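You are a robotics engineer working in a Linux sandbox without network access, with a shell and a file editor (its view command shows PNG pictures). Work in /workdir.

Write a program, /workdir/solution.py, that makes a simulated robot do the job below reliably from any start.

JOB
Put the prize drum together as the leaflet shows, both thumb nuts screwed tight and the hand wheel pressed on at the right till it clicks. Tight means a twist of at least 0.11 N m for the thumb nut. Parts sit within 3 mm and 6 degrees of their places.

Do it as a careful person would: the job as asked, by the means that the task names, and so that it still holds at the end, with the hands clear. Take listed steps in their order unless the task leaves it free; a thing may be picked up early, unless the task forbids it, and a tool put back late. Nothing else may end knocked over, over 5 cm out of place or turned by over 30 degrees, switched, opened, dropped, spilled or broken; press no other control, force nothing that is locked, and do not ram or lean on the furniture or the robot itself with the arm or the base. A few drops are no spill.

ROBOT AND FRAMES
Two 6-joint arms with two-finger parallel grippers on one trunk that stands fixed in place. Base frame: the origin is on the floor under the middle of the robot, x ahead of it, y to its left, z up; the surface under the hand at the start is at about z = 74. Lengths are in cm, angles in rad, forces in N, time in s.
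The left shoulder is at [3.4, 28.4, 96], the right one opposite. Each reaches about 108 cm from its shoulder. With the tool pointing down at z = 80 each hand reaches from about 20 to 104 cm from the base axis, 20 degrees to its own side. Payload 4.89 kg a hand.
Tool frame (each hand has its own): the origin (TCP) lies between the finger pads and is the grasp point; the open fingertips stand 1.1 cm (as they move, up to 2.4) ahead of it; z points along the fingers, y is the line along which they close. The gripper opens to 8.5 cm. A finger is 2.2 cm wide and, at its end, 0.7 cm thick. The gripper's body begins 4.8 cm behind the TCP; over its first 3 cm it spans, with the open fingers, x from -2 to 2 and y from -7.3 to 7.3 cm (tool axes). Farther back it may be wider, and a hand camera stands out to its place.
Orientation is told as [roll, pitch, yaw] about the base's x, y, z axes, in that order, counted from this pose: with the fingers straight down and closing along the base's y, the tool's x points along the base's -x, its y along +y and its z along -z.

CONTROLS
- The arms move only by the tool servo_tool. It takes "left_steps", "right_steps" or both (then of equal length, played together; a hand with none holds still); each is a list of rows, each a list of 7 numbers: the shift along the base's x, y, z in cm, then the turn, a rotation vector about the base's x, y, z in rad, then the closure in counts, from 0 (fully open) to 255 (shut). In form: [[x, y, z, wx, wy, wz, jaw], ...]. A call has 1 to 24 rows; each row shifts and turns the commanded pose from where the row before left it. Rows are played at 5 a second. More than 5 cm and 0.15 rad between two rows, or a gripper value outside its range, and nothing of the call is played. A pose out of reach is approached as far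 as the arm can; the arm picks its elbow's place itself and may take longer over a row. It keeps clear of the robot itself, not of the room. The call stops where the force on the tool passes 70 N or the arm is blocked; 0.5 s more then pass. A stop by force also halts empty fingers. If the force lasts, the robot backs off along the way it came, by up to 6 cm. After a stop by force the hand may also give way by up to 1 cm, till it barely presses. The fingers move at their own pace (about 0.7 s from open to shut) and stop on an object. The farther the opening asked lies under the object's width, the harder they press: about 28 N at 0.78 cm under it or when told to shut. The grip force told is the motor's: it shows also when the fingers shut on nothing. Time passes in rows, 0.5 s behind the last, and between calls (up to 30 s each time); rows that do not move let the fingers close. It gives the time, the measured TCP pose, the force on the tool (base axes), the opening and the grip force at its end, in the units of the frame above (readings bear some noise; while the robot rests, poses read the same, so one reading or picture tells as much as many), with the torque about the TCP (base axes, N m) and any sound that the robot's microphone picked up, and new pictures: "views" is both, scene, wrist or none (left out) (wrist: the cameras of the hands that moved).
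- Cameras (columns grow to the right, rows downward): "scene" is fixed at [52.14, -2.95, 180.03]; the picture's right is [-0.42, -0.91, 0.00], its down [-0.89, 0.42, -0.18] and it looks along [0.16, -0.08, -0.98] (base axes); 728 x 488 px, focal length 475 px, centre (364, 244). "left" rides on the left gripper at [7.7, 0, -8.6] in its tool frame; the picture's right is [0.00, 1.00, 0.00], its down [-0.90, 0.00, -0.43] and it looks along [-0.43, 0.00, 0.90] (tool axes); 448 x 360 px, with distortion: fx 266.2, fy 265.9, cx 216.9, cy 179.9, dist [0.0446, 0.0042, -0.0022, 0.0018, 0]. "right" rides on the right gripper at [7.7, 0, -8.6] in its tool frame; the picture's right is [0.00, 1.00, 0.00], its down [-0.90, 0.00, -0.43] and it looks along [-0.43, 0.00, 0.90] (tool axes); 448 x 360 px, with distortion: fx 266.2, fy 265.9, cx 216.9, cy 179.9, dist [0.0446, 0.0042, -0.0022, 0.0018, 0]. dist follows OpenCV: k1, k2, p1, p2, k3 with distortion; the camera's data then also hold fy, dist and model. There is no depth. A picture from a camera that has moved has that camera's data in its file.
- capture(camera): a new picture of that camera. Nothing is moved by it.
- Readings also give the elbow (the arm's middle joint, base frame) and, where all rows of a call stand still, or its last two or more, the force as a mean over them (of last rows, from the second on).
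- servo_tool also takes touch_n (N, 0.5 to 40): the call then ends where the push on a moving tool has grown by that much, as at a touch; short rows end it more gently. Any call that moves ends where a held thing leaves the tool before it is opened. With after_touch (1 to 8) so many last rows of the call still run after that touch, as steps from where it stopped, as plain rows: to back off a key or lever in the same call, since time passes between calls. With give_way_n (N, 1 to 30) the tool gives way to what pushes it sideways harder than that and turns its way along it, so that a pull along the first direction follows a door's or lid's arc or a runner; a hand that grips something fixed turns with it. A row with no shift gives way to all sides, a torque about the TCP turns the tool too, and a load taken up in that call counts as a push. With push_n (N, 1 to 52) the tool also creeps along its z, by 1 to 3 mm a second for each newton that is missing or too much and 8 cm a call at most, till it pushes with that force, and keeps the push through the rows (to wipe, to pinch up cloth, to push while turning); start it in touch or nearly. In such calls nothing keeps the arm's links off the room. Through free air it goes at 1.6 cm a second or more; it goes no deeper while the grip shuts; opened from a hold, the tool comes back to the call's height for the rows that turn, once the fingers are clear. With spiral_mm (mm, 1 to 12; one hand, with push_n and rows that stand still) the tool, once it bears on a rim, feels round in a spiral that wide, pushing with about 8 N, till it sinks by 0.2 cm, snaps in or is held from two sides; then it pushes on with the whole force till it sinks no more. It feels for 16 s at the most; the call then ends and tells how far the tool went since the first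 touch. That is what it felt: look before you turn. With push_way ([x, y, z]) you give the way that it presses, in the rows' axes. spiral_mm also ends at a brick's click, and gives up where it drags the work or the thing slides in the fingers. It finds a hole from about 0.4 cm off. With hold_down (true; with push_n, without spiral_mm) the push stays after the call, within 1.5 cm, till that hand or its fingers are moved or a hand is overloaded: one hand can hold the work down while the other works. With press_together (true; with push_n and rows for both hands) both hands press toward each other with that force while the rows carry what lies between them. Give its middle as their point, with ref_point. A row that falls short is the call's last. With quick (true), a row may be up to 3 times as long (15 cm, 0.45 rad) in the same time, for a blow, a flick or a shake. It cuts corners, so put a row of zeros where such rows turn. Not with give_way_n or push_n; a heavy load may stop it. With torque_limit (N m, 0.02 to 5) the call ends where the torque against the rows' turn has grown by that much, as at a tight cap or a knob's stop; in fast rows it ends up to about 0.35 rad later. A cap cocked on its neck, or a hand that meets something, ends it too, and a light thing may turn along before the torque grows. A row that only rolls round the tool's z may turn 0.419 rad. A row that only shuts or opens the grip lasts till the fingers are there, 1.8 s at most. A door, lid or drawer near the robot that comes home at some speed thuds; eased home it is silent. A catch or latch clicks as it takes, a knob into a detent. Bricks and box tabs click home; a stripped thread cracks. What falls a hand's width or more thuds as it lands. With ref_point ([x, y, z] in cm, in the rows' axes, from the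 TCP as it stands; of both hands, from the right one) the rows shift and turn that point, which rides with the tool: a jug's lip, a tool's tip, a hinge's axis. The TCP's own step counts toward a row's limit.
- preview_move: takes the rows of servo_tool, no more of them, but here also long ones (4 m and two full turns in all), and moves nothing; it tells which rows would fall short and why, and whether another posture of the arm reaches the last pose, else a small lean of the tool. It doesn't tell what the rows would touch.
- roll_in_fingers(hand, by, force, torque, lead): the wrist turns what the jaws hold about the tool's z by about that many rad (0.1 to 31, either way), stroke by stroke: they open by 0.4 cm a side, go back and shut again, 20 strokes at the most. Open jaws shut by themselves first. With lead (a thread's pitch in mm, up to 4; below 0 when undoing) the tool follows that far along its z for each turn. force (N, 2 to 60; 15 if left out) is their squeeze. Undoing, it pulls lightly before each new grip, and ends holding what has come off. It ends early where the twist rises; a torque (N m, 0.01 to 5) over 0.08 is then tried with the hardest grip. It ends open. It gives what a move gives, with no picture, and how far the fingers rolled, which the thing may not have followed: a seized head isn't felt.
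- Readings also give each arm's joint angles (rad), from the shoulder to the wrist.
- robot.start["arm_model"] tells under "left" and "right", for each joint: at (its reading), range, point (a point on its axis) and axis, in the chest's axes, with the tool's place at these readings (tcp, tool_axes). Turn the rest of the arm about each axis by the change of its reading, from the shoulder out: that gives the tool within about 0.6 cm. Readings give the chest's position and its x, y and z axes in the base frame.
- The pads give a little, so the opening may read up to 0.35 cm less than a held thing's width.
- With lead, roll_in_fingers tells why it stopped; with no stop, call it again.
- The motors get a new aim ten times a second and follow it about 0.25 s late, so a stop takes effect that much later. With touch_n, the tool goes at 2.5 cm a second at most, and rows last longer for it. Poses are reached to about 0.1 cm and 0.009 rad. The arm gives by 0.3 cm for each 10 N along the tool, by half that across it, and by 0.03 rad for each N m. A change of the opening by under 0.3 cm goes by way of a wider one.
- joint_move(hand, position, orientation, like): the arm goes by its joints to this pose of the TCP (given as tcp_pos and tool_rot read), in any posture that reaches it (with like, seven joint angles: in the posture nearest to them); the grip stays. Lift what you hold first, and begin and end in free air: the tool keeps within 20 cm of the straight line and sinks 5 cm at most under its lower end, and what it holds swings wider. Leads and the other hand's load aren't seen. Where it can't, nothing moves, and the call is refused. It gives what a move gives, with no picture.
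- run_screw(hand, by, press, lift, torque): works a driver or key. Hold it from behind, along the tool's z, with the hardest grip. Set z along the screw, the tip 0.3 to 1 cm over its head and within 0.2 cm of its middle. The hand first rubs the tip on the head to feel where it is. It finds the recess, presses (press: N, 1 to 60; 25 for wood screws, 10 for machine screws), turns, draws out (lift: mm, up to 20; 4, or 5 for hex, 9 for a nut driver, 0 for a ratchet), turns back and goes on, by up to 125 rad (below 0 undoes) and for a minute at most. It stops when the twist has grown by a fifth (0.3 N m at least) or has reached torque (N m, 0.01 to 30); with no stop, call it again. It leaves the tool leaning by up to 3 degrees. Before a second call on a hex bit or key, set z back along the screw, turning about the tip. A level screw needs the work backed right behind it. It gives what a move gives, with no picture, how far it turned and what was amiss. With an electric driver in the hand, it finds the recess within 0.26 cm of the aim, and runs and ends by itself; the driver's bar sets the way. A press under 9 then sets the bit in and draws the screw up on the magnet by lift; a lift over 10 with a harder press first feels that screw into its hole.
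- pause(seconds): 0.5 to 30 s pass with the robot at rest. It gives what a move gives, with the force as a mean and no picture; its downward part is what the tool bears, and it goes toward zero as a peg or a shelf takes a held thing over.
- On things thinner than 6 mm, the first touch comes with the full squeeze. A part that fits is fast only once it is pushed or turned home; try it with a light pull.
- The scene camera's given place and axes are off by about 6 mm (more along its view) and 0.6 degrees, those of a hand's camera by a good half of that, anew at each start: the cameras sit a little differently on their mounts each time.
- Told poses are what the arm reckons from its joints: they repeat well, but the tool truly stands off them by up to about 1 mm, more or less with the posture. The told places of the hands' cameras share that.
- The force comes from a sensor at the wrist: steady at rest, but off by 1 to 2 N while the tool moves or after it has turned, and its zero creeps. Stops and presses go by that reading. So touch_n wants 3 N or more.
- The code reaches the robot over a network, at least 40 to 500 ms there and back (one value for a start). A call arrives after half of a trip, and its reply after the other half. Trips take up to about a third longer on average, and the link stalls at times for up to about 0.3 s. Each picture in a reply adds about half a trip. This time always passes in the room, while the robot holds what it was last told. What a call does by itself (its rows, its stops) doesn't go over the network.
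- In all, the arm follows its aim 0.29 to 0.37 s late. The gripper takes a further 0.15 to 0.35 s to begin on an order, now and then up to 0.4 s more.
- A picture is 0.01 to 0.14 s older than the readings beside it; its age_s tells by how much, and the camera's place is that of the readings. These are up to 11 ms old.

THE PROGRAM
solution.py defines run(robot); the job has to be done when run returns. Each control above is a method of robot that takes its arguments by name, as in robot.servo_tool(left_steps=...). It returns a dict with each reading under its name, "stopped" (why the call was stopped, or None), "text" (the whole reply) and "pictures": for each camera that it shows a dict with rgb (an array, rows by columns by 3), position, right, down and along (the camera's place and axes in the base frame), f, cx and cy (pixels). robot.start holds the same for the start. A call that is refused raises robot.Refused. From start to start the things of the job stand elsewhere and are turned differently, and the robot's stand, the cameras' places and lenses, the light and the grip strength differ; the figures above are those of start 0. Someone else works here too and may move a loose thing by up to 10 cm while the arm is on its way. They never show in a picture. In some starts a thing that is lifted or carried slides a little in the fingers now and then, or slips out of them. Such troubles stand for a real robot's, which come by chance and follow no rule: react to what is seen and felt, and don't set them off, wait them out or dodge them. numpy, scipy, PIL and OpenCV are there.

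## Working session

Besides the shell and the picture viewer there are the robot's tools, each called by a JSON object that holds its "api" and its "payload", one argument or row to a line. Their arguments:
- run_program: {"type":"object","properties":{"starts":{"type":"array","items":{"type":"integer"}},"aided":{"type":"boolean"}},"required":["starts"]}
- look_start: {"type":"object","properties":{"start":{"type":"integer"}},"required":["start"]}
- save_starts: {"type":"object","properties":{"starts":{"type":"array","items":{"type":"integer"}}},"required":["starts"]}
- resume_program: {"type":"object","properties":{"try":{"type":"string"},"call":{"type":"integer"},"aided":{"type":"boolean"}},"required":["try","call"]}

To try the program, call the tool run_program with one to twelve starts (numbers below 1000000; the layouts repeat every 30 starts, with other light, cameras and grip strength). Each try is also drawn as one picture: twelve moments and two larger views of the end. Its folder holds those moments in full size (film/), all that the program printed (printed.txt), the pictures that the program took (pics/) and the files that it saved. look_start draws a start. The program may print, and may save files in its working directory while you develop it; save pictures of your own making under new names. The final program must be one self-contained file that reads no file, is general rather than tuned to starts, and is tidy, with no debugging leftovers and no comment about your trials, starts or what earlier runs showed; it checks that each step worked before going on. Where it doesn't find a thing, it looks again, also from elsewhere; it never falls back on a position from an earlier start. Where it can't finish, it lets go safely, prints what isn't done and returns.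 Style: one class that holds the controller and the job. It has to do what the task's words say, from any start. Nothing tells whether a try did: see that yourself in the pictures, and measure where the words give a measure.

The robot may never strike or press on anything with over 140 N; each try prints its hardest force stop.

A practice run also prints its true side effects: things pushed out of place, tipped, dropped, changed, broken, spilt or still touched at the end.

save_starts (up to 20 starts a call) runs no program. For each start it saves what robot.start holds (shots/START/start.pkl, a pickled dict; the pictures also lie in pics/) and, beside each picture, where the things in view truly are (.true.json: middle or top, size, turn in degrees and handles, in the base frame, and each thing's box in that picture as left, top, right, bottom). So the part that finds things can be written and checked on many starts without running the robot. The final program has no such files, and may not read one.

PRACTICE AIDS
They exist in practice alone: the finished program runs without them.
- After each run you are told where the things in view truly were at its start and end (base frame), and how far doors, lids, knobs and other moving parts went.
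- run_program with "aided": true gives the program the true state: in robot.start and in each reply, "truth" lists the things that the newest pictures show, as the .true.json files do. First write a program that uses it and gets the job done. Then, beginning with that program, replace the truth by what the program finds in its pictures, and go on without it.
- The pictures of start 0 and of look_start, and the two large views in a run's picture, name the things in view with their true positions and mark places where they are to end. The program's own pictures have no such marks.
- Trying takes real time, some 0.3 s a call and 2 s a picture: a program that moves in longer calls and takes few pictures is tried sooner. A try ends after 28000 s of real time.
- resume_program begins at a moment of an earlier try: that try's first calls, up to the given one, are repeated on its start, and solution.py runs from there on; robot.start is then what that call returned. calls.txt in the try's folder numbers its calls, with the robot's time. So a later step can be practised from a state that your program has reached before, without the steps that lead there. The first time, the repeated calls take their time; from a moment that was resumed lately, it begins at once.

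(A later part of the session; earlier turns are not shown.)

{"api": "run_program", "payload": {
  "starts": [60,62,63,64,65,66],
  "aided": true
}}

```text
start 60: the program ran to its end; ended at 1027 s after 544 calls; force stops 0; side effects: none; picture: runs/016_start60/film.png
truly, at the start (base frame, cm): drum base middle [72.6, -17.1, 75.4], turned -54.0 degrees; drum post middle [70.9, 6.9, 80.9], turned -4.0 degrees; drum post middle [79.9, 6.4, 80.9], turned -4.0 degrees; prize drum middle [81.4, -48.2, 79.6], turned 152.0 degrees; catch dish middle [69.6, 22.0, 75.9], turned 26.0 degrees; thumb nut middle [84.8, 21.4, 75.7], turned -3.0 degrees; thumb nut middle [78.4, 10.7, 75.7], turned -26.0 degrees; hand wheel middle [61.1, -52.3, 75.6], turned 105.0 degrees; drum post tray middle [73.7, 12.3, 75.2], turned -94.0 degrees; drum wheel tray middle [76.9, -47.5, 74.7], turned -92.0 degrees
truly, at the end (base frame, cm): drum base middle [72.6, -17.1, 75.4], turned -54.0 degrees; drum post middle [78.8, -20.8, 81.0], turned -54.0 degrees; drum post middle [67.5, -1.8, 76.7], turned 86.0 degrees; prize drum middle [75.1, -16.4, 84.2], turned 3.0 degrees; catch dish middle [68.4, -20.2, 77.3], turned 19.0 degrees; thumb nut middle [71.8, -7.7, 77.8], turned -118.0 degrees; thumb nut middle [78.6, -20.7, 87.0], turned -28.0 degrees; hand wheel middle [61.1, -52.3, 75.6], turned 105.0 degrees
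Setback with the dish in the recess: the fingers missed the dish.
Setback with the left thumb nut screwed tight: the nut does not go into its place.
Giving up: no base is to be seen on the table.
Not done: the left thumb nut screwed tight, the hand wheel pressed on.

start 62: the program ran to its end; ended at 3181 s after 1885 calls; force stops 0; side effects: none; picture: runs/016_start62/film.png
truly, at the start (base frame, cm): drum base middle [63.8, -16.8, 75.4], turned 93.0 degrees; drum post middle [64.7, 12.6, 80.9], turned 2.0 degrees; drum post middle [73.7, 12.9, 80.9], turned 2.0 degrees; prize drum middle [69.5, -47.4, 79.6], turned 139.0 degrees; catch dish middle [46.8, 1.0, 75.1], turned -11.0 degrees; thumb nut middle [73.4, 24.2, 75.7], turned -109.0 degrees; thumb nut middle [64.3, 28.0, 75.7], turned -72.0 degrees; hand wheel middle [50.9, -43.5, 75.4], turned 146.0 degrees; drum wheel tray middle [65.3, -45.6, 74.7], turned -105.0 degrees; drum post tray middle [67.0, 18.2, 75.2], turned -88.0 degrees; prize drum leaflet middle [98.9, -15.4, 87.3], turned -89.0 degrees
truly, at the end (base frame, cm): drum base middle [63.8, -16.8, 75.4], turned 93.0 degrees; drum post middle [60.3, -2.7, 76.6], turned -10.0 degrees; drum post middle [61.2, -23.8, 81.0], turned -87.0 degrees; prize drum middle [59.8, -17.1, 82.3], turned -56.0 degrees; catch dish middle [69.0, -16.5, 77.3], turned -9.0 degrees; thumb nut middle [60.8, 21.3, 75.7], turned 151.0 degrees; thumb nut middle [64.3, 28.0, 75.7], turned -72.0 degrees; hand wheel middle [50.9, -43.5, 75.4], turned 146.0 degrees
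Setback with the right thumb nut screwed tight: the nut does not go into its place.
Setback with the right thumb nut screwed tight: the nut does not go into its place.
Setback with the right thumb nut screwed tight: the nut does not go into its place.
Setback with the right thumb nut screwed tight: the nut does not go into its place.
Setback with the right thumb nut screwed tight: the nut does not go into its place.
Setback with the right thumb nut screwed tight: the nut does not go into its place.
Setback with the right thumb nut screwed tight: the nut does not go into its place.
Setback with the right thumb nut screwed tight: the nut does not go into its place.
Giving up: 8 attempts at one step went wrong.
Not done: the right thumb nut screwed tight, the left thumb nut screwed tight, the hand wheel pressed on.

start 63: the program ran to its end; ended at 876 s after 436 calls; force stops 0; side effects: none; picture: runs/016_start63/film.png
truly, at the start (base frame, cm): drum base middle [69.2, -16.1, 75.4], turned 101.0 degrees; drum post middle [62.5, 12.0, 80.9], turned 0.0 degrees; drum post middle [71.5, 12.0, 80.9], turned 0.0 degrees; prize drum middle [71.7, -44.3, 79.6], turned 163.0 degrees; catch dish middle [49.2, 0.1, 75.1], turned -139.0 degrees; thumb nut middle [81.1, 9.1, 74.9], turned 19.0 degrees; thumb nut middle [69.1, 7.0, 75.7], turned -130.0 degrees; hand wheel middle [51.4, -33.7, 75.4], turned 84.0 degrees; drum wheel tray middle [67.2, -44.4, 74.7], turned -81.0 degrees; drum post tray middle [65.0, 17.5, 75.2], turned -90.0 degrees; prize drum leaflet middle [99.8, -10.7, 87.3], turned -78.0 degrees
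truly, at the end (base frame, cm): drum base middle [69.1, -16.1, 75.4], turned 101.0 degrees; drum post middle [67.5, -23.5, 81.0], turned -79.0 degrees; drum post middle [65.0, -9.5, 82.9], turned 100.0 degrees; prize drum middle [66.2, -15.9, 86.5], turned 35.0 degrees; catch dish middle [74.2, -15.1, 77.3], turned -144.0 degrees; thumb nut middle [81.1, 9.1, 74.9], turned 19.0 degrees; thumb nut middle [65.1, -10.1, 89.4], turned -138.0 degrees; hand wheel middle [51.4, -33.7, 75.4], turned 84.0 degrees
Setback with the right thumb nut screwed tight: the right hand fell short of its aim.
Giving up: no base is to be seen on the table.
Not done: the right thumb nut screwed tight, the left thumb nut screwed tight, the hand wheel pressed on.

start 64: the program ran to its end; ended at 637 s after 293 calls; force stops 0; side effects: none; picture: runs/016_start64/film.png
truly, at the start (base frame, cm): drum base middle [53.1, -4.1, 75.4], turned 17.0 degrees; drum post middle [54.0, 19.2, 80.9], turned -5.0 degrees; drum post middle [62.9, 18.4, 80.9], turned -5.0 degrees; prize drum middle [61.2, -40.9, 79.6], turned 164.0 degrees; catch dish middle [55.8, 33.4, 75.9], turned 28.0 degrees; thumb nut middle [49.1, 23.8, 75.7], turned 14.0 degrees; thumb nut middle [47.4, 31.8, 75.7], turned -100.0 degrees; hand wheel middle [47.8, -20.7, 75.4], turned 129.0 degrees; drum post tray middle [57.0, 24.5, 75.2], turned -95.0 degrees; prize drum leaflet middle [89.4, -10.2, 87.3], turned -78.0 degrees; drum wheel tray middle [56.7, -41.1, 74.7], turned -80.0 degrees
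truly, at the end (base frame, cm): drum base middle [53.1, -4.1, 75.4], turned 17.0 degrees; drum post middle [58.7, 0.8, 80.9], turned 17.0 degrees; drum post middle [45.7, -3.2, 80.9], turned 17.0 degrees; prize drum middle [53.2, -0.9, 85.3], turned 107.0 degrees; catch dish middle [54.6, -9.1, 77.3], turned 30.0 degrees; thumb nut middle [58.7, 0.8, 87.0], turned -57.0 degrees; thumb nut middle [45.7, -3.2, 87.0], turned -95.0 degrees; hand wheel middle [62.2, 1.7, 85.3], turned 107.0 degrees; drum wheel tray middle [56.7, -41.1, 74.7], turned -80.0 degrees; drum post tray middle [57.0, 24.5, 75.2], turned -95.0 degrees
The prize drum is put together.

start 65: the program ran to its end; ended at 933 s after 419 calls; force stops 0; side effects: none; picture: runs/016_start65/film.png
truly, at the start (base frame, cm): drum base middle [65.3, -11.5, 75.4], turned -135.0 degrees; drum post middle [64.2, 14.4, 80.9], turned -11.0 degrees; drum post middle [73.0, 12.6, 80.9], turned -11.0 degrees; prize drum middle [70.5, -45.4, 79.6], turned 143.0 degrees; catch dish middle [58.3, 17.5, 75.9], turned 3.0 degrees; thumb nut middle [76.2, 17.0, 75.7], turned 39.0 degrees; thumb nut middle [63.5, 29.9, 75.7], turned -9.0 degrees; hand wheel middle [63.1, -35.7, 76.2], turned -65.0 degrees; drum post tray middle [67.7, 19.3, 75.2], turned -101.0 degrees; drum wheel tray middle [66.4, -43.5, 74.7], turned -107.0 degrees
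truly, at the end (base frame, cm): drum base middle [65.3, -11.5, 75.4], turned -135.0 degrees; drum post middle [62.6, -18.5, 80.9], turned 45.0 degrees; drum post middle [72.3, -8.8, 81.0], turned 45.0 degrees; prize drum middle [66.8, -14.3, 85.3], turned 135.0 degrees; catch dish middle [61.5, -7.8, 77.4], turned 10.0 degrees; thumb nut middle [62.6, -18.5, 87.0], turned 43.0 degrees; thumb nut middle [72.3, -8.7, 87.0], turned -7.0 degrees; hand wheel middle [60.2, -20.9, 85.3], turned -45.0 degrees
The prize drum is put together.

start 66: the program ran to its end; ended at 607 s after 309 calls; force stops 0; side effects: none; picture: runs/016_start66/film.png
truly, at the start (base frame, cm): drum base middle [67.4, -10.9, 75.4], turned 142.0 degrees; drum post middle [61.9, 15.8, 80.9], turned -10.0 degrees; drum post middle [70.8, 14.2, 80.9], turned -10.0 degrees; prize drum middle [69.1, -44.4, 79.6], turned 153.0 degrees; catch dish middle [56.3, 22.5, 75.9], turned 37.0 degrees; thumb nut middle [76.4, 25.5, 75.7], turned -115.0 degrees; thumb nut middle [66.6, 27.7, 75.7], turned -124.0 degrees; hand wheel middle [61.5, -27.8, 75.4], turned 161.0 degrees; drum post tray middle [65.4, 20.7, 75.2], turned -100.0 degrees; drum wheel tray middle [64.6, -43.7, 74.7], turned -90.0 degrees; prize drum leaflet middle [99.4, -11.5, 87.3], turned -80.0 degrees
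truly, at the end (base frame, cm): drum base middle [67.3, -10.8, 75.4], turned 142.0 degrees; drum post middle [61.9, 15.8, 80.9], turned -10.0 degrees; drum post middle [60.1, -9.0, 80.9], turned -38.0 degrees; prize drum middle [69.1, -44.4, 79.6], turned 153.0 degrees; catch dish middle [70.5, -6.7, 77.3], turned 28.0 degrees; hand wheel middle [61.5, -27.8, 75.4], turned 161.0 degrees; drum wheel tray middle [64.6, -43.7, 74.7], turned -90.0 degrees
Setback with the left post in its socket: the post lies where no hand can take it.
Setback with the left post in its socket: the post lies where no hand can take it.
Setback with the left post in its socket: the post lies where no hand can take it.
Setback with the left post in its socket: the post lies where no hand can take it.
Setback with the left post in its socket: the post lies where no hand can take it.
Setback with the left post in its socket: the post lies where no hand can take it.
Setback with the left post in its socket: the post lies where no hand can take it.
Setback with the left post in its socket: the post lies where no hand can take it.
Giving up: 8 attempts at one step went wrong.
Not done: the left post in its socket, the drum in the posts' slots, the right thumb nut screwed tight, the left thumb nut screwed tight, the hand wheel pressed on.
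```

```bash
cd /workdir; sed -n '/=== mount nut/,$p' runs/016_start62/log.txt | head -50 | cut -c1-190
```

```text
=== mount nut c183 t333 cpu 34
  plan nut 1.2 left 2.7 (73.32 24.47 77.75)z(0.00 0.00 -1.00)y-180 
  plan nut 1.5 left 2.7 (64.40 27.97 77.74)z(0.00 -0.00 -1.00)y105 
view 21 left c192 t349 (73.33 24.43 84.73)z(-0.01 -0.00 -1.00)y-180 mount(7.45 0.08 -8.70)0.84
   things nut(73.4 24.3 75.7) r0 y0 m1.45 s0.98; nut(64.3 28.0 75.7) r0 y-0 m1.37 s0.83 | missing ['leaflet']
  plan nut 0.6 left 2.7 (73.39 24.26 77.76)z(0.00 0.00 -1.00)y-180 
  plan nut 0.9 left 2.7 (64.30 27.99 77.77)z(-0.00 0.00 -1.00)y105 
    c197 l 5 (73.38 24.22 77.83) F(0.2 0.2 0.4) w 4.33 
view 22 left c209 t376 (61.89 -12.27 91.64)z(0.00 0.00 -1.00)y123 
   refind load (61.93 -12.32 88.49)z(-0.00 -0.00 1.00)y-57 moved (0.01 0.12 0.14) (-0.1 0.0 0.0) m1.19 s0.96 L66
   refind base (63.84 -16.73 73.98)z(-0.00 -0.00 1.00)y93 moved (0.06 0.06 -0.02) (0.0 -0.0 0.7) m0.93 s0.73 L495
    c213 l 12 (60.44 -10.12 89.49) F(-0.2 0.3 8.5) w 2.7 
  push nut False (60.42 -10.06 89.63)z(0.00 0.00 -1.00)y123 err (0.01 -0.10 1.65)
view 23 left c221 t394 (61.74 -12.15 91.61)z(0.00 0.00 -1.00)y124 
   refind load (61.80 -12.22 88.33)z(-0.00 0.00 1.00)y-57 moved (0.01 0.02 0.13) (0.1 0.0 -0.0) m0.79 s0.54 L63
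   refind base (63.85 -16.68 73.97)z(-0.00 0.00 1.00)y93 moved (0.01 0.05 -0.03) (-0.2 -0.0 -0.0) m0.67 s0.51 L480
    c225 l 12 (60.39 -9.94 90.48) F(0.0 0.7 1.5) w 2.62 stopped in row 14 (left hand): touch
  push nut False (60.40 -9.96 89.73)z(0.00 -0.00 -1.00)y123 err (-0.09 0.05 1.58)
view 24 left c233 t410 (61.84 -12.12 91.87)z(-0.00 0.00 -1.00)y124 
   refind load (61.64 -11.86 88.65)z(0.29 -0.42 0.86)y-57 moved (-0.01 0.77 0.21) (30.6 0.0 0.0) m0.99 s0.82 L49
   refind base (63.86 -16.66 73.98)z(0.00 0.00 1.00)y93 moved (0.01 0.02 -0.02) (-0.1 0.0 -0.0) m0.55 s0.46 L479
view 25 left c238 t417 (60.95 -10.68 91.47)z(0.28 -0.43 -0.86)y123 
   refind load (61.56 -11.61 88.80)z(-0.04 0.05 1.00)y-57 moved (0.00 -0.32 -0.29) (-3.2 0.0 0.0) m1.35 s1.00 L50
   refind base (63.81 -16.65 73.95)z(0.00 0.00 1.00)y94 moved (-0.05 0.00 -0.05) (-0.0 0.0 0.4) m0.53 s0.52 L547
    c242 l 12 (59.93 -9.06 90.02) F(-0.4 0.6 1.1) w 2.62 stopped in row 13 (left hand): touch
  push nut False (59.88 -9.14 89.18)z(0.26 -0.38 -0.89)y124 err (0.06 0.06 1.59)
view 26 left c249 t432 (61.06 -11.17 91.33)z(0.26 -0.38 -0.89)y124 
   refind load (61.58 -11.92 88.61)z(-0.01 -0.00 1.00)y-56 moved (0.00 -0.03 -0.03) (-0.1 0.0 0.0) m1.42 s0.96 L50
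   refind base (63.80 -16.79 73.94)z(0.00 0.00 1.00)y94 moved (-0.01 -0.14 -0.06) (-0.0 0.0 -0.0) m0.48 s0.44 L553
    c253 l 12 (59.78 -9.37 88.55) F(0.0 0.2 0.5) w 2.62 
  push nut False (59.76 -9.40 89.16)z(0.26 -0.38 -0.89)y124 err (-0.03 0.05 1.50)
view 27 left c261 t450 (61.06 -11.34 91.35)z(0.26 -0.38 -0.89)y123 
   refind load (61.58 -12.11 88.60)z(0.01 -0.02 1.00)y-57 moved (0.00 0.04 0.04) (0.9 -0.0 -0.0) m1.41 s0.98 L49
   refind base (63.83 -16.77 73.93)z(0.00 -0.00 1.00)y94 moved (0.03 0.02 -0.07) (0.0 0.0 0.1) m0.48 s0.47 L550
    c265 l 12 (59.90 -9.51 88.51) F(-0.1 0.0 -0.3) w 2.62 
  push nut False (59.83 -9.49 89.17)z(0.26 -0.39 -0.88)y124 err (0.07 -0.03 1.55)
view 28 left c273 t468 (61.09 -11.18 91.30)z(0.27 -0.39 -0.88)y124 
   refind load (61.64 -11.99 88.58)z(-0.01 0.01 1.00)y-56 moved (-0.00 -0.03 -0.02) (-0.6 0.0 0.0) m1.41 s1.00 L49
   refind base (63.82 -16.78 73.95)z(0.00 0.00 1.00)y94 moved (-0.01 -0.01 -0.05) (-0.0 0.1 -0.1) m0.44 s0.43 L556
    c277 l 12 (59.96 -9.46 88.64) F(0.0 0.2 -0.1) w 2.62 
  push nut False (60.01 -9.42 89.18)z(0.26 -0.38 -0.89)y124 err (-0.05 -0.11 1.53)
view 29 left c285 t486 (61.16 -11.30 91.37)z(0.26 -0.38 -0.89)y124 
   refind load (61.69 -12.07 88.65)z(-0.00 0.00 1.00)y-56 moved (-0.00 -0.01 -0.01) (-0.2 0.0 0.0) m1.39 s1.00 L49
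   refind base (63.85 -16.79 73.94)z(0.00 -0.00 1.00)y94 moved (0.03 -0.01 -0.06) (0.0 0.0 0.1) m0.48 s0.46 L549
    c289 l 12 (59.97 -9.25 88.59) F(0.3 0.0 -0.2) w 2.62 
  push nut False (60.00 -9.24 89.17)z(0.26 -0.38 -0.89)y124 err (-0.02 -0.02 1.58)
view 30 left c295 t502 (61.08 -11.24 91.30)z(0.26 -0.38 -0.89)y124 
   refind load (61.61 -12.00 88.58)z(-0.01 -0.00 1.00)y-56 moved (0.00 -0.01 -0.01) (-0.1 0.0 0.0) m1.40 s0.96 L49
   refind base (63.81 -16.78 73.95)z(0.00 -0.00 1.00)y94 moved (-0.03 0.01 -0.05) (0.0 0.1 -0.2) m0.47 s0.45 L557
    c299 l 12 (59.80 -9.19 88.54) F(-0.3 0.2 0.5) w 2.62 
```

View /workdir/runs/016_start62/film.png

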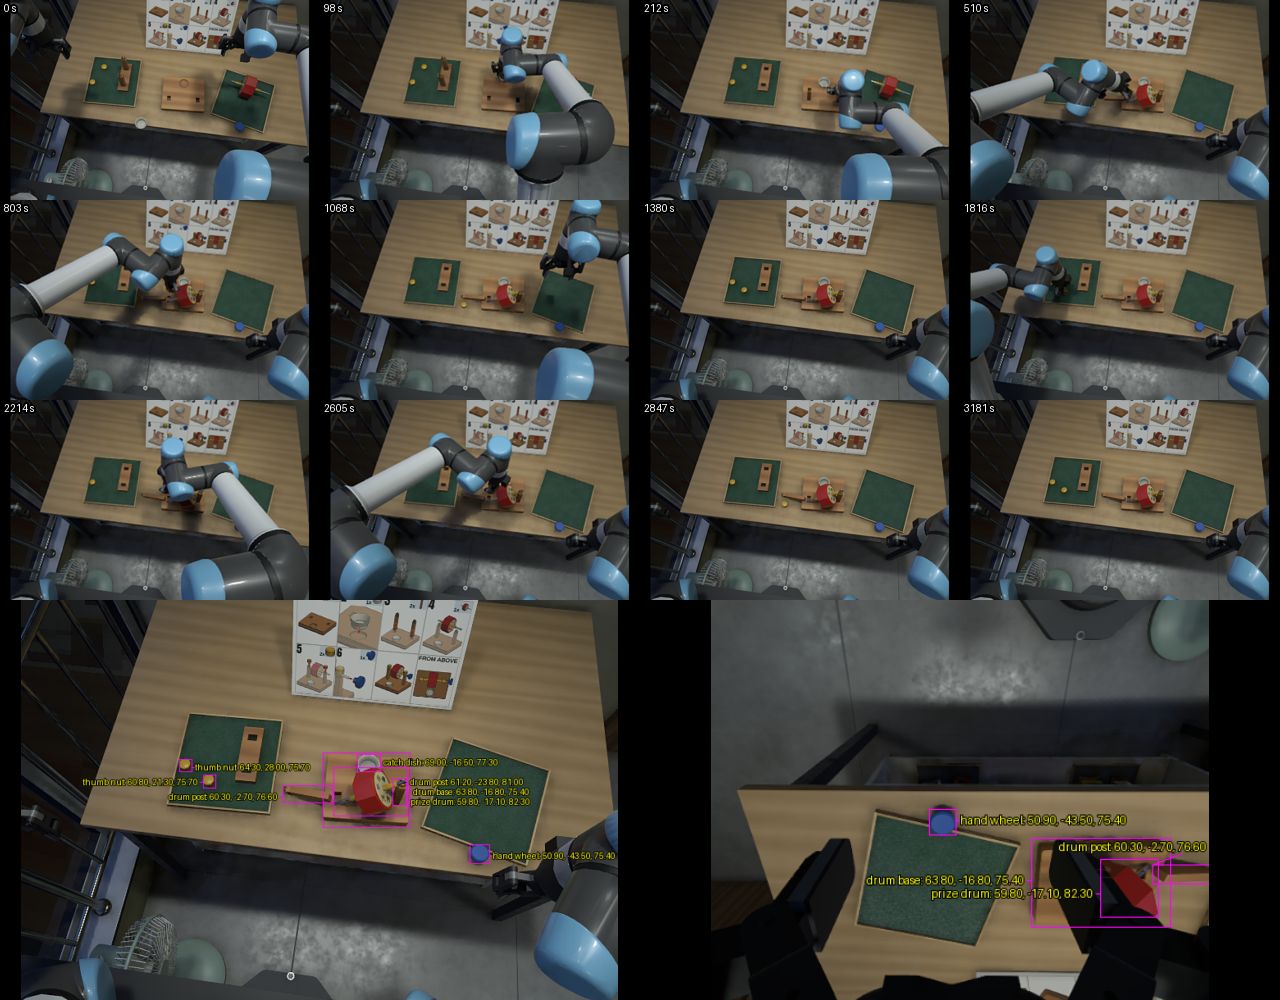

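```bash
cd /workdir; grep -E "push|!!|rolled|roll" runs/016_start6[03456]/log.txt | cut -d/ -f2- | sed 's/016_start//; s/.log.txt//' | cut -c1-170 | awk '{c[$1 $2 $3]++; if (c[$1 $2 $3]<4) print}'; echo; sed -n '/=== mount nut/,$p' runs/016_start63/log.txt | head -30 | cut -c1-220 | tail -20
```

```text
60:!! reach_for c39 the fingers missed the dish
60:  push dish True (68.47 -20.15 79.71)z(0.00 0.00 -1.00)y-144 err (-0.00 -0.03 0.01)
60:  push post True (79.14 -20.89 83.92)z(-0.01 0.00 -1.00)y126 err (-0.02 -0.07 0.05)
60:  push post False (70.95 -9.98 84.06)z(-0.01 0.01 -1.00)y126 err (0.10 0.01 3.04)
60:  push post True (70.95 -9.98 84.04)z(-0.01 0.01 -1.00)y126 err (0.01 -0.05 0.02)
60:  push drum True (75.04 -15.36 88.71)z(-0.00 0.00 -1.00)y-144 err (0.06 -0.01 0.04)
60:  push nut True (78.93 -21.31 89.32)z(0.04 0.24 -0.97)y-99 err (-0.03 -0.04 0.08)
60:    c257 r  (78.96 -20.85 88.92) F(3.7 7.3 3.4) w 4.08 fingers rolled: 12.008; strokes: 5
60:    c258 r  (78.92 -20.77 88.82) F(4.1 6.5 2.4) w 4.04 fingers rolled: 6.702; strokes: 4; stopped: the twist at the wrist rose to the torque asked for
60:  push nut False (70.93 -9.96 89.85)z(-0.01 0.00 -1.00)y171 err (0.01 0.01 1.59)
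60:  push nut False (70.92 -9.92 89.87)z(-0.02 0.00 -1.00)y171 err (-0.05 0.08 1.63)
60:!! insert c421 the nut does not go into its place
60:!! placing_pose c421 the nut cannot be put there as it is held
60:!! find c540 no base is to be seen on the table
63:  push dish True (74.30 -15.11 79.72)z(0.01 -0.00 -1.00)y176 err (0.04 -0.00 -0.03)
63:  push post True (64.88 -10.02 84.08)z(0.00 -0.00 -1.00)y-79 err (0.03 0.02 0.01)
63:  push post False (67.50 -23.33 84.12)z(0.01 -0.00 -1.00)y-170 err (0.17 0.05 3.01)
63:  push post False (67.33 -23.45 84.25)z(0.01 0.00 -1.00)y-169 err (-0.09 0.03 3.02)
63:  push drum True (66.30 -16.66 88.73)z(-0.00 -0.00 -1.00)y-169 err (0.02 0.01 -0.00)
63:  push nut False (64.91 -9.99 89.29)z(-0.01 -0.03 -1.00)y-94 err (0.01 -0.01 1.57)
63:  push nut False (64.88 -9.89 89.23)z(-0.00 -0.05 -1.00)y-94 err (0.20 -0.12 1.57)
63:!! move c324 the right hand fell short of its aim
63:!! placing_pose c324 the nut cannot be put there as it is held
63:!! find c432 no base is to be seen on the table
64:  push dish True (54.63 -9.06 79.70)z(0.00 -0.00 -1.00)y-178 err (-0.01 0.01 -0.02)
64:  push post True (58.76 0.81 84.13)z(0.00 -0.01 -1.00)y-163 err (0.06 -0.03 0.01)
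64:  push post True (45.78 -3.16 84.10)z(-0.01 -0.00 -1.00)y-163 err (0.04 0.01 0.03)
64:  push drum True (52.25 -1.12 88.73)z(-0.01 0.00 -1.00)y-73 err (-0.02 0.06 0.08)
64:  push nut True (58.79 0.84 89.49)z(-0.00 -0.00 -1.00)y-148 err (0.03 -0.01 -0.03)
64:    c199 r  (58.72 0.86 88.97) F(-5.1 0.9 -0.5) w 4.08 fingers rolled: 12.008; strokes: 5
64:    c200 r  (58.86 0.88 88.93) F(-0.2 -0.2 0.7) w 4.08 fingers rolled: 6.493; strokes: 5; stopped: the twist at the wrist rose to the torque asked for
64:  push nut True (45.74 -3.18 89.45)z(-0.01 -0.00 -1.00)y-178 err (-0.03 -0.02 0.01)
64:    c250 l  (45.70 -3.13 89.03) F(-1.6 -2.1 2.9) w 4.08 fingers rolled: 12.008; strokes: 5
64:    c251 l  (45.62 -3.18 88.92) F(-1.5 -2.0 2.4) w 4.0 fingers rolled: 6.58; strokes: 4; stopped: the twist at the wrist rose to the torque asked for
64:  push wheel True (63.58 2.50 85.55)z(-0.73 -0.59 -0.35)y146 err (-0.60 0.11 0.09)
65:  push dish True (61.55 -7.83 79.79)z(0.01 0.00 -1.00)y165 err (0.05 -0.03 0.08)
65:  push post True (62.54 -18.56 84.17)z(0.00 0.00 -1.00)y-135 err (0.05 0.03 -0.07)
65:  push post True (72.17 -8.88 84.15)z(-0.00 -0.00 -1.00)y-135 err (0.02 -0.01 -0.06)
65:  push drum True (67.38 -13.67 88.71)z(0.00 -0.00 -1.00)y135 err (0.03 0.07 0.09)
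65:  push nut True (62.63 -18.43 89.40)z(-0.01 -0.01 -1.00)y-135 err (0.05 -0.01 0.03)
65:    c206 l  (62.73 -18.55 88.92) F(2.2 -0.7 1.2) w 4.05 fingers rolled: 12.008; strokes: 5
65:    c207 l  (62.81 -18.63 88.88) F(1.7 0.6 1.7) w 4.05 fingers rolled: 6.667; strokes: 5; stopped: the twist at the wrist rose to the torque asked for
65:  push nut False (72.16 -8.91 89.60)z(-0.00 -0.00 -1.00)y-120 err (0.05 0.08 1.65)
65:  push nut False (72.30 -8.78 89.62)z(-0.01 -0.01 -1.00)y-119 err (-0.01 -0.02 1.56)
65:    c355 l  (72.19 -8.76 88.92) F(2.3 -0.2 1.0) w 4.05 fingers rolled: 12.008; strokes: 5
65:    c356 l  (72.13 -8.85 88.83) F(2.6 0.1 0.5) w 3.96 fingers rolled: 6.493; strokes: 5; stopped: the twist at the wrist rose to the torque asked for
65:  push wheel False (59.16 -22.26 85.96)z(0.38 0.63 -0.67)y-150 err (-1.64 -1.84 0.06)
65:  push wheel True (59.15 -22.27 85.98)z(0.38 0.63 -0.67)y-150 err (0.33 0.31 0.02)
66:  push dish True (70.61 -6.73 79.72)z(0.01 -0.01 -1.00)y157 err (0.02 -0.01 0.02)
66:  push post False (60.28 -9.24 83.55)z(0.01 -0.00 -1.00)y143 err (0.09 -0.05 2.96)
66:  push post False (60.29 -9.18 83.47)z(-0.01 0.01 -1.00)y143 err (0.08 0.10 3.00)
66:  push post False (60.27 -9.03 83.45)z(-0.01 0.00 -1.00)y142 err (0.08 -0.09 3.05)
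66:!! pick_up c164 the post lies where no hand can take it
66:!! pick_up c185 the post lies where no hand can take it
66:!! pick_up c205 the post lies where no hand can take it
66:!! pick_up c225 the post lies where no hand can take it
66:!! pick_up c245 the post lies where no hand can take it
66:!! pick_up c265 the post lies where no hand can take it
66:!! pick_up c285 the post lies where no hand can take it
66:!! pick_up c305 the post lies where no hand can take it

   refind base (69.10 -16.04 73.94)z(0.00 -0.00 1.00)y101 moved (-0.11 0.03 -0.06) (0.0 0.2 0.4) m1.06 s0.80 L385
    c298 r 12 (64.91 -10.00 89.11) F(-0.1 0.6 9.3) w 2.69 
  push nut False (64.91 -9.99 89.29)z(-0.01 -0.03 -1.00)y-94 err (0.01 -0.01 1.57)
view 31 right c305 t614 (65.05 -7.54 91.43)z(-0.00 -0.03 -1.00)y-94 
   refind load (65.06 -7.53 88.66)z(-0.00 -0.01 1.00)y-4 moved (0.01 -0.07 -0.07) (-0.8 -0.0 0.0) m0.91 s1.00 L62
   refind base (69.09 -16.04 73.96)z(0.00 0.00 1.00)y101 moved (-0.01 -0.00 -0.04) (-0.0 0.0 -0.0) m0.59 s0.52 L378
    c309 r 12 (65.07 -9.98 90.73) F(-1.3 1.1 1.5) w 2.69 stopped in row 8 (right hand): touch
  push nut False (64.88 -9.89 89.23)z(-0.00 -0.05 -1.00)y-94 err (0.20 -0.12 1.57)
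view 32 right c316 t630 (65.04 -7.41 91.36)z(-0.01 -0.05 -1.00)y-94 
   refind load (65.05 -7.29 88.95)z(-0.01 -0.15 0.99)y-4 moved (-0.00 -0.12 -0.33) (-8.8 0.0 0.0) m0.90 s0.88 L65
   refind base (69.08 -16.03 73.97)z(0.00 0.00 1.00)y101 moved (-0.01 0.01 -0.03) (-0.0 0.1 -0.1) m0.59 s0.53 L382
view 33 right c321 t637 (65.08 -7.25 91.02)z(-0.02 -0.20 -0.98)y-94 
   refind load (65.04 -7.52 88.66)z(0.01 0.00 1.00)y-4 moved (-0.00 -0.03 -0.04) (-0.0 0.0 -0.0) m0.99 s0.92 L65
   refind base (69.07 -16.02 73.95)z(0.00 -0.00 1.00)y101 moved (-0.01 0.01 -0.05) (0.0 0.1 0.1) m0.64 s0.58 L380
!! move c324 the right hand fell short of its aim
!! placing_pose c324 the nut cannot be put there as it is held
    c325 r 4 (64.96 -9.80 90.54) F(-0.8 -0.1 0.1) w 2.65 stopped in row 3 (right hand): touch
view 34 scene c335 t660  
   things leaflet(97.6 -10.1 73.9) r0 y-78 m1.20 s0.58; tray(64.5 18.8 74.1) r0 y-90 m1.92 s1.00; tray(66.4 -43.3 74.0) r0 y-81 m1.92 s1.00; base(68.5 -15.0 74.0) r0 y101 m0.95 s0.73; rack(66.5 13.3 74.8) r0 y-0 m1.47 s0
view 35 right c340 t671 (68.51 -43.88 101.64)z(-0.25 0.07 -0.97)y165 
```

```bash
cd /workdir; grep -n "=== mount post" runs/016_start66/log.txt; sed -n '/=== mount post/,$p' runs/016_start66/log.txt | head -26 | cut -c1-250;  sed -n '/=== mount dish/,$p' runs/016_start60/log.txt | head -12 | cut -c1-250
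```

```text
42:=== mount post c87 t180 cpu 35
84:=== mount post c164 t323 cpu 41
101:=== mount post c185 t364 cpu 49
118:=== mount post c205 t403 cpu 58
136:=== mount post c225 t442 cpu 65
153:=== mount post c245 t480 cpu 73
170:=== mount post c265 t519 cpu 82
189:=== mount post c285 t559 cpu 90
208:=== mount post c305 t598 cpu 98
=== mount post c87 t180 cpu 35
  plan post 0.5 left 2.2 (71.11 14.13 83.32)z(-0.00 0.00 -1.00)y169 
  plan post 1000.8 left 2.2 (61.20 17.72 75.10)z(0.98 -0.18 0.00)y80 
view 16 left c92 t189 (71.09 14.07 90.35)z(-0.00 0.00 -1.00)y170 mount(7.05 -0.12 -8.08)0.79
   things post(71.2 14.1 80.1) r0 y-11 m0.84 s0.67; nut(66.6 27.8 75.7) r0 y-0 m1.51 s0.92; nut(76.5 25.6 75.7) r0 y0 m1.55 s0.96 | missing []
  plan post 0.1 left 2.2 (71.21 14.09 83.38)z(-0.00 -0.01 -1.00)y169 
  plan post 1000.6 left 2.2 (61.20 17.72 75.10)z(0.98 -0.18 0.00)y80 
    c96 l 5 (71.20 14.12 83.36) F(0.1 0.2 0.7) w 3.8 
view 17 left c106 t214 (62.16 -10.60 87.57)z(0.00 0.01 -1.00)y143 
   refind load (62.03 -10.41 78.77)z(0.00 -0.01 1.00)y-38 moved (-0.04 -0.20 -0.52) (0.5 0.4 0.0) m0.72 s0.51 L314
   refind base (67.42 -10.86 73.96)z(-0.00 -0.00 1.00)y143 moved (-0.03 -0.05 -0.04) (0.0 -0.0 0.5) m1.18 s0.75 L309
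    c108 l 12 (60.30 -9.25 84.24) F(1.8 -1.3 1.4) w 2.2 
    c109 l 12 (60.33 -9.28 83.39) F(2.6 -1.8 8.7) w 2.2 
  push post False (60.28 -9.24 83.55)z(0.01 -0.00 -1.00)y143 err (0.09 -0.05 2.96)
view 18 left c117 t236 (62.28 -10.70 87.11)z(0.01 -0.00 -1.00)y143 
   refind load (62.27 -10.61 78.42)z(-0.03 0.01 1.00)y-37 moved (-0.02 -0.13 -0.11) (-1.2 0.2 0.0) m0.89 s0.81 L318
   refind base (67.30 -10.80 73.99)z(-0.00 0.00 1.00)y142 moved (-0.12 0.06 -0.01) (-0.1 -0.1 -0.5) m1.23 s0.71 L317
    c121 l 12 (60.38 -9.17 85.33) F(0.2 0.1 1.4) w 2.2 stopped in row 17 (left hand): touch
    c122 l 12 (60.36 -9.14 85.32) F(0.1 -0.2 0.9) w 2.2 stopped in row 9 (left hand): touch
  push post False (60.29 -9.18 83.47)z(-0.01 0.01 -1.00)y143 err (0.08 0.10 3.00)
view 19 left c130 t257 (62.31 -10.75 86.96)z(-0.02 0.01 -1.00)y143 
   refind load (62.03 -10.50 78.30)z(0.01 -0.01 1.00)y-38 moved (0.00 0.02 -0.03) (0.4 0.0 -0.0) m0.84 s0.75 L311
   refind base (67.30 -10.80 73.99)z(-0.00 0.00 1.00)y142 moved (-0.00 0.00 -0.01) (-0.0 -0.1 -0.1) m1.23 s0.69 L313
    c134 l 12 (60.34 -9.08 85.33) F(0.4 0.1 1.6) w 2.2 stopped in row 18 (left hand): touch
    c135 l 12 (60.37 -9.11 85.30) F(0.1 -0.1 0.7) w 2.2 stopped in row 10 (left hand): touch
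  push post False (60.27 -9.03 83.45)z(-0.01 0.00 -1.00)y142 err (0.08 -0.09 3.05)
=== mount dish c25 t55 cpu 18
  plan dish 1.3 left 5.4 (69.19 21.91 78.26)z(0.26 0.00 -0.97)y180 
view 7 left c30 t64 (67.45 21.96 85.06)z(0.26 0.00 -0.97)y180 mount(7.47 0.03 -8.37)0.86
   things dish(69.7 22.0 75.9) r0 y1 m1.40 s0.97; nut(84.9 21.3 75.7) r0 y-0 m1.46 s1.00 | missing ['leaflet']
  plan dish 0.8 left 5.4 (69.27 21.98 78.22)z(0.26 0.00 -0.97)y-179 
    c35 l 5 (69.20 21.97 78.34) F(0.1 -0.1 0.4) w 7.03 
!! reach_for c39 the fingers missed the dish
view 8 scene c47 t90  
   things tray(76.7 -48.0 74.0) r0 y-92 m1.90 s1.00; tray(73.7 11.5 73.9) r0 y-94 m1.84 s1.00; base(72.5 -17.6 73.9) r0 y-54 m1.20 s0.95; rack(75.3 6.0 74.8) r0 y-4 m1.20 s0.76; post(79.8 5.7 80.8) r0 y174 m0.65 s0.75; post(70.9 6.3 80.8) r0 y175 m0.
view 9 right c52 t103 (71.94 -46.73 101.14)z(0.00 -0.01 -1.00)y165 mount(7.70 -0.17 -7.98)0.82
   things tray(77.0 -47.5 73.9) r0 y-91 m1.83 s1.00; drum(81.5 -47.1 79.6) r90 y-2 m1.32 s0.64; wheel(60.8 -52.4 76.0) r57 y-81 m1.13 s0.79 | missing ['leaflet']
view 10 right c56 t111 (74.11 -19.29 101.45)z(-0.18 0.18 -0.97)y135 mount(7.71 -0.17 -8.00)0.83
```

```bash
cd /workdir; head -24 runs/016_start66/log.txt | grep -v "^view [123] " | cut -c1-330; tail -qn1 runs/016_start6*/log.txt; sed -n 38,40p runs/016_start60/calls.txt | cut -c1-200; grep -o "dish([^;]*;" runs/016_start60/log.txt | head -5;  grep -o "dish([^;]*|" runs/016_start60/log.txt | head -5
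```

```text
   things leaflet(98.9 -11.2 74.0) r0 y-82 m1.03 s0.60; tray(63.0 -42.3 74.0) r0 y-91 m1.27 s0.93; base(66.3 -9.5 74.0) r0 y142 m1.30 s0.82; post(70.9 15.1 80.0) r0 y169 m0.79 s0.81; post(62.0 16.8 80.0) r0 y169 m0.62 s0.81; drum(67.5 -41.7 79.6) r90 y-1 m1.16 s0.80; wheel(60.2 -26.3 76.1) r0 y0 m1.48 s0.82 | missing ['tray', 'r
view 4 right c14 t31 (65.29 -42.20 101.50)z(-0.26 -0.00 -0.96)y180 mount(7.62 -0.05 -8.26)0.84
     rejected  dish (46.6 -65.0 76.3) r76 m0.77 s0.30
     rejected  nut (70.0 -39.1 76.1) r90 m0.80 s0.56
   things tray(64.8 -43.7 74.0) r0 y-90 m1.80 s1.00; drum(69.3 -43.2 79.6) r90 y-0 m1.30 s0.64; wheel(61.7 -27.8 76.1) r0 y0 m1.56 s0.70 | missing ['tray', 'rack', 'dish', 'nut']
view 5 right c19 t42 (68.56 -10.00 101.55)z(-0.25 0.07 -0.97)y165 mount(7.62 -0.05 -8.26)0.84
   things base(67.7 -10.9 73.9) r0 y142 m1.21 s0.95; wheel(61.8 -27.7 76.1) r0 y0 m1.51 s0.69 | missing ['tray', 'rack', 'dish', 'nut']
=== mount dish c19 t42 cpu 15
view 6 scene c24 t52  
   things leaflet(98.9 -11.2 74.0) r0 y-82 m1.04 s0.59; tray(63.0 -42.1 74.0) r0 y-91 m1.53 s1.00; base(66.3 -9.5 74.0) r0 y142 m1.30 s0.83; post(70.9 15.1 80.0) r0 y169 m0.79 s0.81; post(62.0 16.8 80.0) r0 y169 m0.62 s0.82; drum(67.5 -41.7 79.6) r90 y-1 m1.16 s0.80; wheel(60.2 -26.4 76.1) r0 y0 m1.48 s0.77 | missing ['tray', 'r
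view 7 right c28 t64 (65.17 -42.66 101.50)z(-0.25 0.07 -0.97)y165 mount(7.62 -0.05 -8.25)0.84
     rejected  dish (94.9 -32.1 76.3) r76 m0.75 s0.57
     rejected  nut (70.1 -39.4 76.1) r90 m0.79 s0.46
   things tray(64.8 -43.8 74.0) r0 y-90 m1.83 s1.00; drum(69.3 -43.3 79.6) r90 y-0 m1.27 s0.63; wheel(61.7 -27.9 76.1) r0 y0 m1.55 s0.73 | missing ['tray', 'rack', 'dish', 'nut']
view 8 right c33 t75 (68.52 -10.05 101.55)z(-0.25 0.06 -0.97)y165 mount(7.62 -0.05 -8.26)0.84
   things base(67.7 -10.9 73.9) r0 y142 m1.22 s0.93; wheel(61.7 -27.7 76.1) r0 y-0 m1.52 s0.71 | missing ['tray', 'rack', 'dish', 'nut']
view 9 right c38 t86 (61.90 -61.17 101.54)z(-0.23 0.13 -0.97)y150 mount(7.62 -0.05 -8.26)0.85
   things drum(69.2 -43.3 79.7) r90 y-0 m1.11 s0.86 | missing ['tray', 'rack', 'dish', 'nut']
view 10 right c43 t96 (62.27 -35.07 101.49)z(-0.26 -0.00 -0.97)y-180 mount(7.62 -0.05 -8.25)0.88
   things tray(64.8 -43.7 74.0) r0 y-90 m1.82 s1.00; drum(69.3 -43.2 79.6) r90 y-1 m1.00 s0.81; wheel(61.7 -27.7 76.1) r0 y0 m1.56 s0.87 | missing ['tray', 'rack', 'dish', 'nut']
view 11 right c48 t107 (62.20 -9.49 101.53)z(-0.25 -0.07 -0.97)y-165 mount(7.62 -0.05 -8.26)0.84
end cpu 80
end cpu 197
end cpu 63
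end cpu 33
end cpu 38
end cpu 99
38 76.4 s servo_tool
39 78.1 s servo_tool
40 79.5 s servo_tool
dish(69.7 21.2 75.9) r0 y-0 m1.61 s0.89;
dish(69.6 21.9 75.9) r0 y-0 m1.63 s1.00;
dish(69.7 22.0 75.9) r0 y1 m1.40 s0.97;
dish(71.4 13.5 75.9) r0 y-0 m1.68 s1.00;
dish(71.4 14.1 75.9) r0 y0 m1.76 s1.00;
```

```bash
cd /workdir; for s in 64 65; do sed -n '/=== mount wheel/,$p' runs/016_start$s/log.txt | cut -c1-200; done
```

```text
=== mount wheel c257 t572 cpu 32
  plan wheel 3.9 left 4.15 (47.43 -20.43 76.97)z(0.50 -0.00 -0.87)y-180 
view 29 left c262 t581 (43.87 -20.44 83.01)z(0.50 0.00 -0.87)y180 
   things wheel(47.9 -20.6 76.1) r0 y0 m1.29 s0.97 | missing ['leaflet']
  plan wheel 3.3 left 4.15 (47.36 -20.61 76.96)z(0.50 0.00 -0.87)y-180 
    c267 l 5 (47.33 -20.52 76.85) F(0.2 0.0 0.4) w 5.83 
view 30 left c279 t608 (66.87 1.95 84.11)z(-0.73 -0.59 -0.35)y146 
   refind load (64.14 0.76 83.77)z(0.96 0.29 0.00)y-73 moved (-0.03 0.00 -0.03) (0.1 0.1 0.1) m0.99 s0.91 L238
   refind base (53.08 -4.14 73.91)z(0.00 -0.00 1.00)y17 moved (-0.11 -0.00 -0.09) (0.1 0.1 -0.2) m0.98 s0.78 L544
    c283 l 3 (64.26 2.83 85.59) F(0.0 -0.2 0.0) w 4.16 
    c284 l 3 (63.08 2.59 85.63) F(2.4 -0.1 -0.2) w 4.16 heard: snap
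    c285 l 3 (62.98 2.61 85.64) F(3.5 0.5 -0.3) w 4.16 
  push wheel True (63.58 2.50 85.55)z(-0.73 -0.59 -0.35)y146 err (-0.60 0.11 0.09)
view 31 left c291 t630 (67.95 6.70 88.20)z(-0.72 -0.59 -0.36)y146 
   refind base (53.07 -4.09 73.95)z(0.00 -0.00 1.00)y17 moved (-0.01 0.04 -0.05) (0.0 0.2 0.0) m1.09 s0.76 L421
   refind sits (60.82 1.33 85.26)z(0.96 0.29 -0.00)y107 moved (-0.03 0.03 -0.06) (0.0 0.0 0.0) m1.10 s0.92 L177
  sits wheel True
end cpu 33
=== mount wheel c362 t818 cpu 36
  plan wheel 3.2 right 4.15 (63.75 -35.82 77.61)z(-0.71 0.00 -0.71)y180 
view 37 right c370 t836 (68.73 -35.81 82.55)z(-0.71 -0.00 -0.71)y-180 mount(7.60 -0.09 -8.20)0.85
   things wheel(63.2 -35.7 77.0) r0 y-2 m1.56 s0.84 | missing ['leaflet']
  plan wheel 2.4 right 4.15 (63.87 -35.73 77.69)z(-0.71 0.02 -0.71)y178 
    c375 r 5 (63.83 -35.69 77.72) F(-0.6 -1.1 -0.5) w 5.8 
view 38 right c386 t865 (57.62 -24.48 87.58)z(0.38 0.63 -0.68)y-150 
   refind load (59.45 -22.37 86.87)z(-0.70 -0.71 0.00)y-44 moved (0.03 0.01 0.07) (0.1 -0.0 0.0) m1.11 s0.97 L259
   refind base (65.27 -11.64 74.00)z(-0.00 -0.00 1.00)y-135 moved (-0.03 -0.08 -0.00) (0.1 -0.1 -0.3) m0.95 s0.70 L358
    c390 r 3 (58.74 -22.87 86.01) F(-1.1 -1.9 -0.3) w 4.16 
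    c391 r 3 (59.55 -22.27 86.02) F(-0.7 0.2 0.5) w 4.16 stopped in row 24 (right hand): touch
    c392 r 3 (59.55 -22.14 86.01) F(-1.4 -1.2 0.5) w 4.16 stopped in row 7 (right hand): touch
    c393 r 3 (59.53 -22.08 86.02) F(-1.3 -0.6 0.8) w 4.16 stopped in row 5 (right hand): touch
  push wheel False (59.16 -22.26 85.96)z(0.38 0.63 -0.67)y-150 err (-1.64 -1.84 0.06)
view 39 right c401 t895 (57.47 -24.63 87.69)z(0.37 0.63 -0.68)y-150 
   refind load (59.30 -22.51 86.96)z(-0.70 -0.71 0.01)y-43 moved (0.00 0.01 0.01) (0.1 -0.0 0.0) m1.11 s0.97 L259
   refind base (65.26 -11.64 74.02)z(-0.00 -0.00 1.00)y-135 moved (-0.01 -0.00 0.02) (0.1 -0.1 -0.0) m0.93 s0.70 L356
    c405 r 3 (58.51 -22.77 85.98) F(0.3 -1.3 -0.5) w 4.16 
    c406 r 3 (58.61 -22.65 85.99) F(0.2 -0.5 0.2) w 4.16 stopped in row 5 (right hand): touch
    c407 r 3 (59.33 -22.11 85.99) F(-1.1 0.6 0.9) w 4.16 stopped in row 20 (right hand): touch
    c408 r 3 (59.44 -22.01 85.99) F(-0.6 -0.9 0.7) w 4.16 stopped in row 7 (right hand): touch
    c409 r 3 (59.48 -21.96 86.00) F(-1.7 0.1 1.3) w 4.16 heard: snap; stopped in row 5 (right hand): touch
  push wheel True (59.15 -22.27 85.98)z(0.38 0.63 -0.67)y-150 err (0.33 0.31 0.02)
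view 40 right c415 t925 (56.73 -26.35 90.62)z(0.38 0.63 -0.68)y-151 mount(7.57 -0.09 -8.17)0.86
   refind base (65.25 -11.70 74.02)z(-0.00 -0.00 1.00)y-135 moved (-0.02 -0.06 0.02) (0.1 -0.1 0.0) m0.94 s0.70 L367
   refind sits (61.21 -19.93 85.41)z(-0.70 -0.71 -0.03)y-45 moved (-0.02 0.06 -0.34) (1.4 0.4 -0.1) m1.29 s0.83 L239
  sits wheel True
end cpu 38
```

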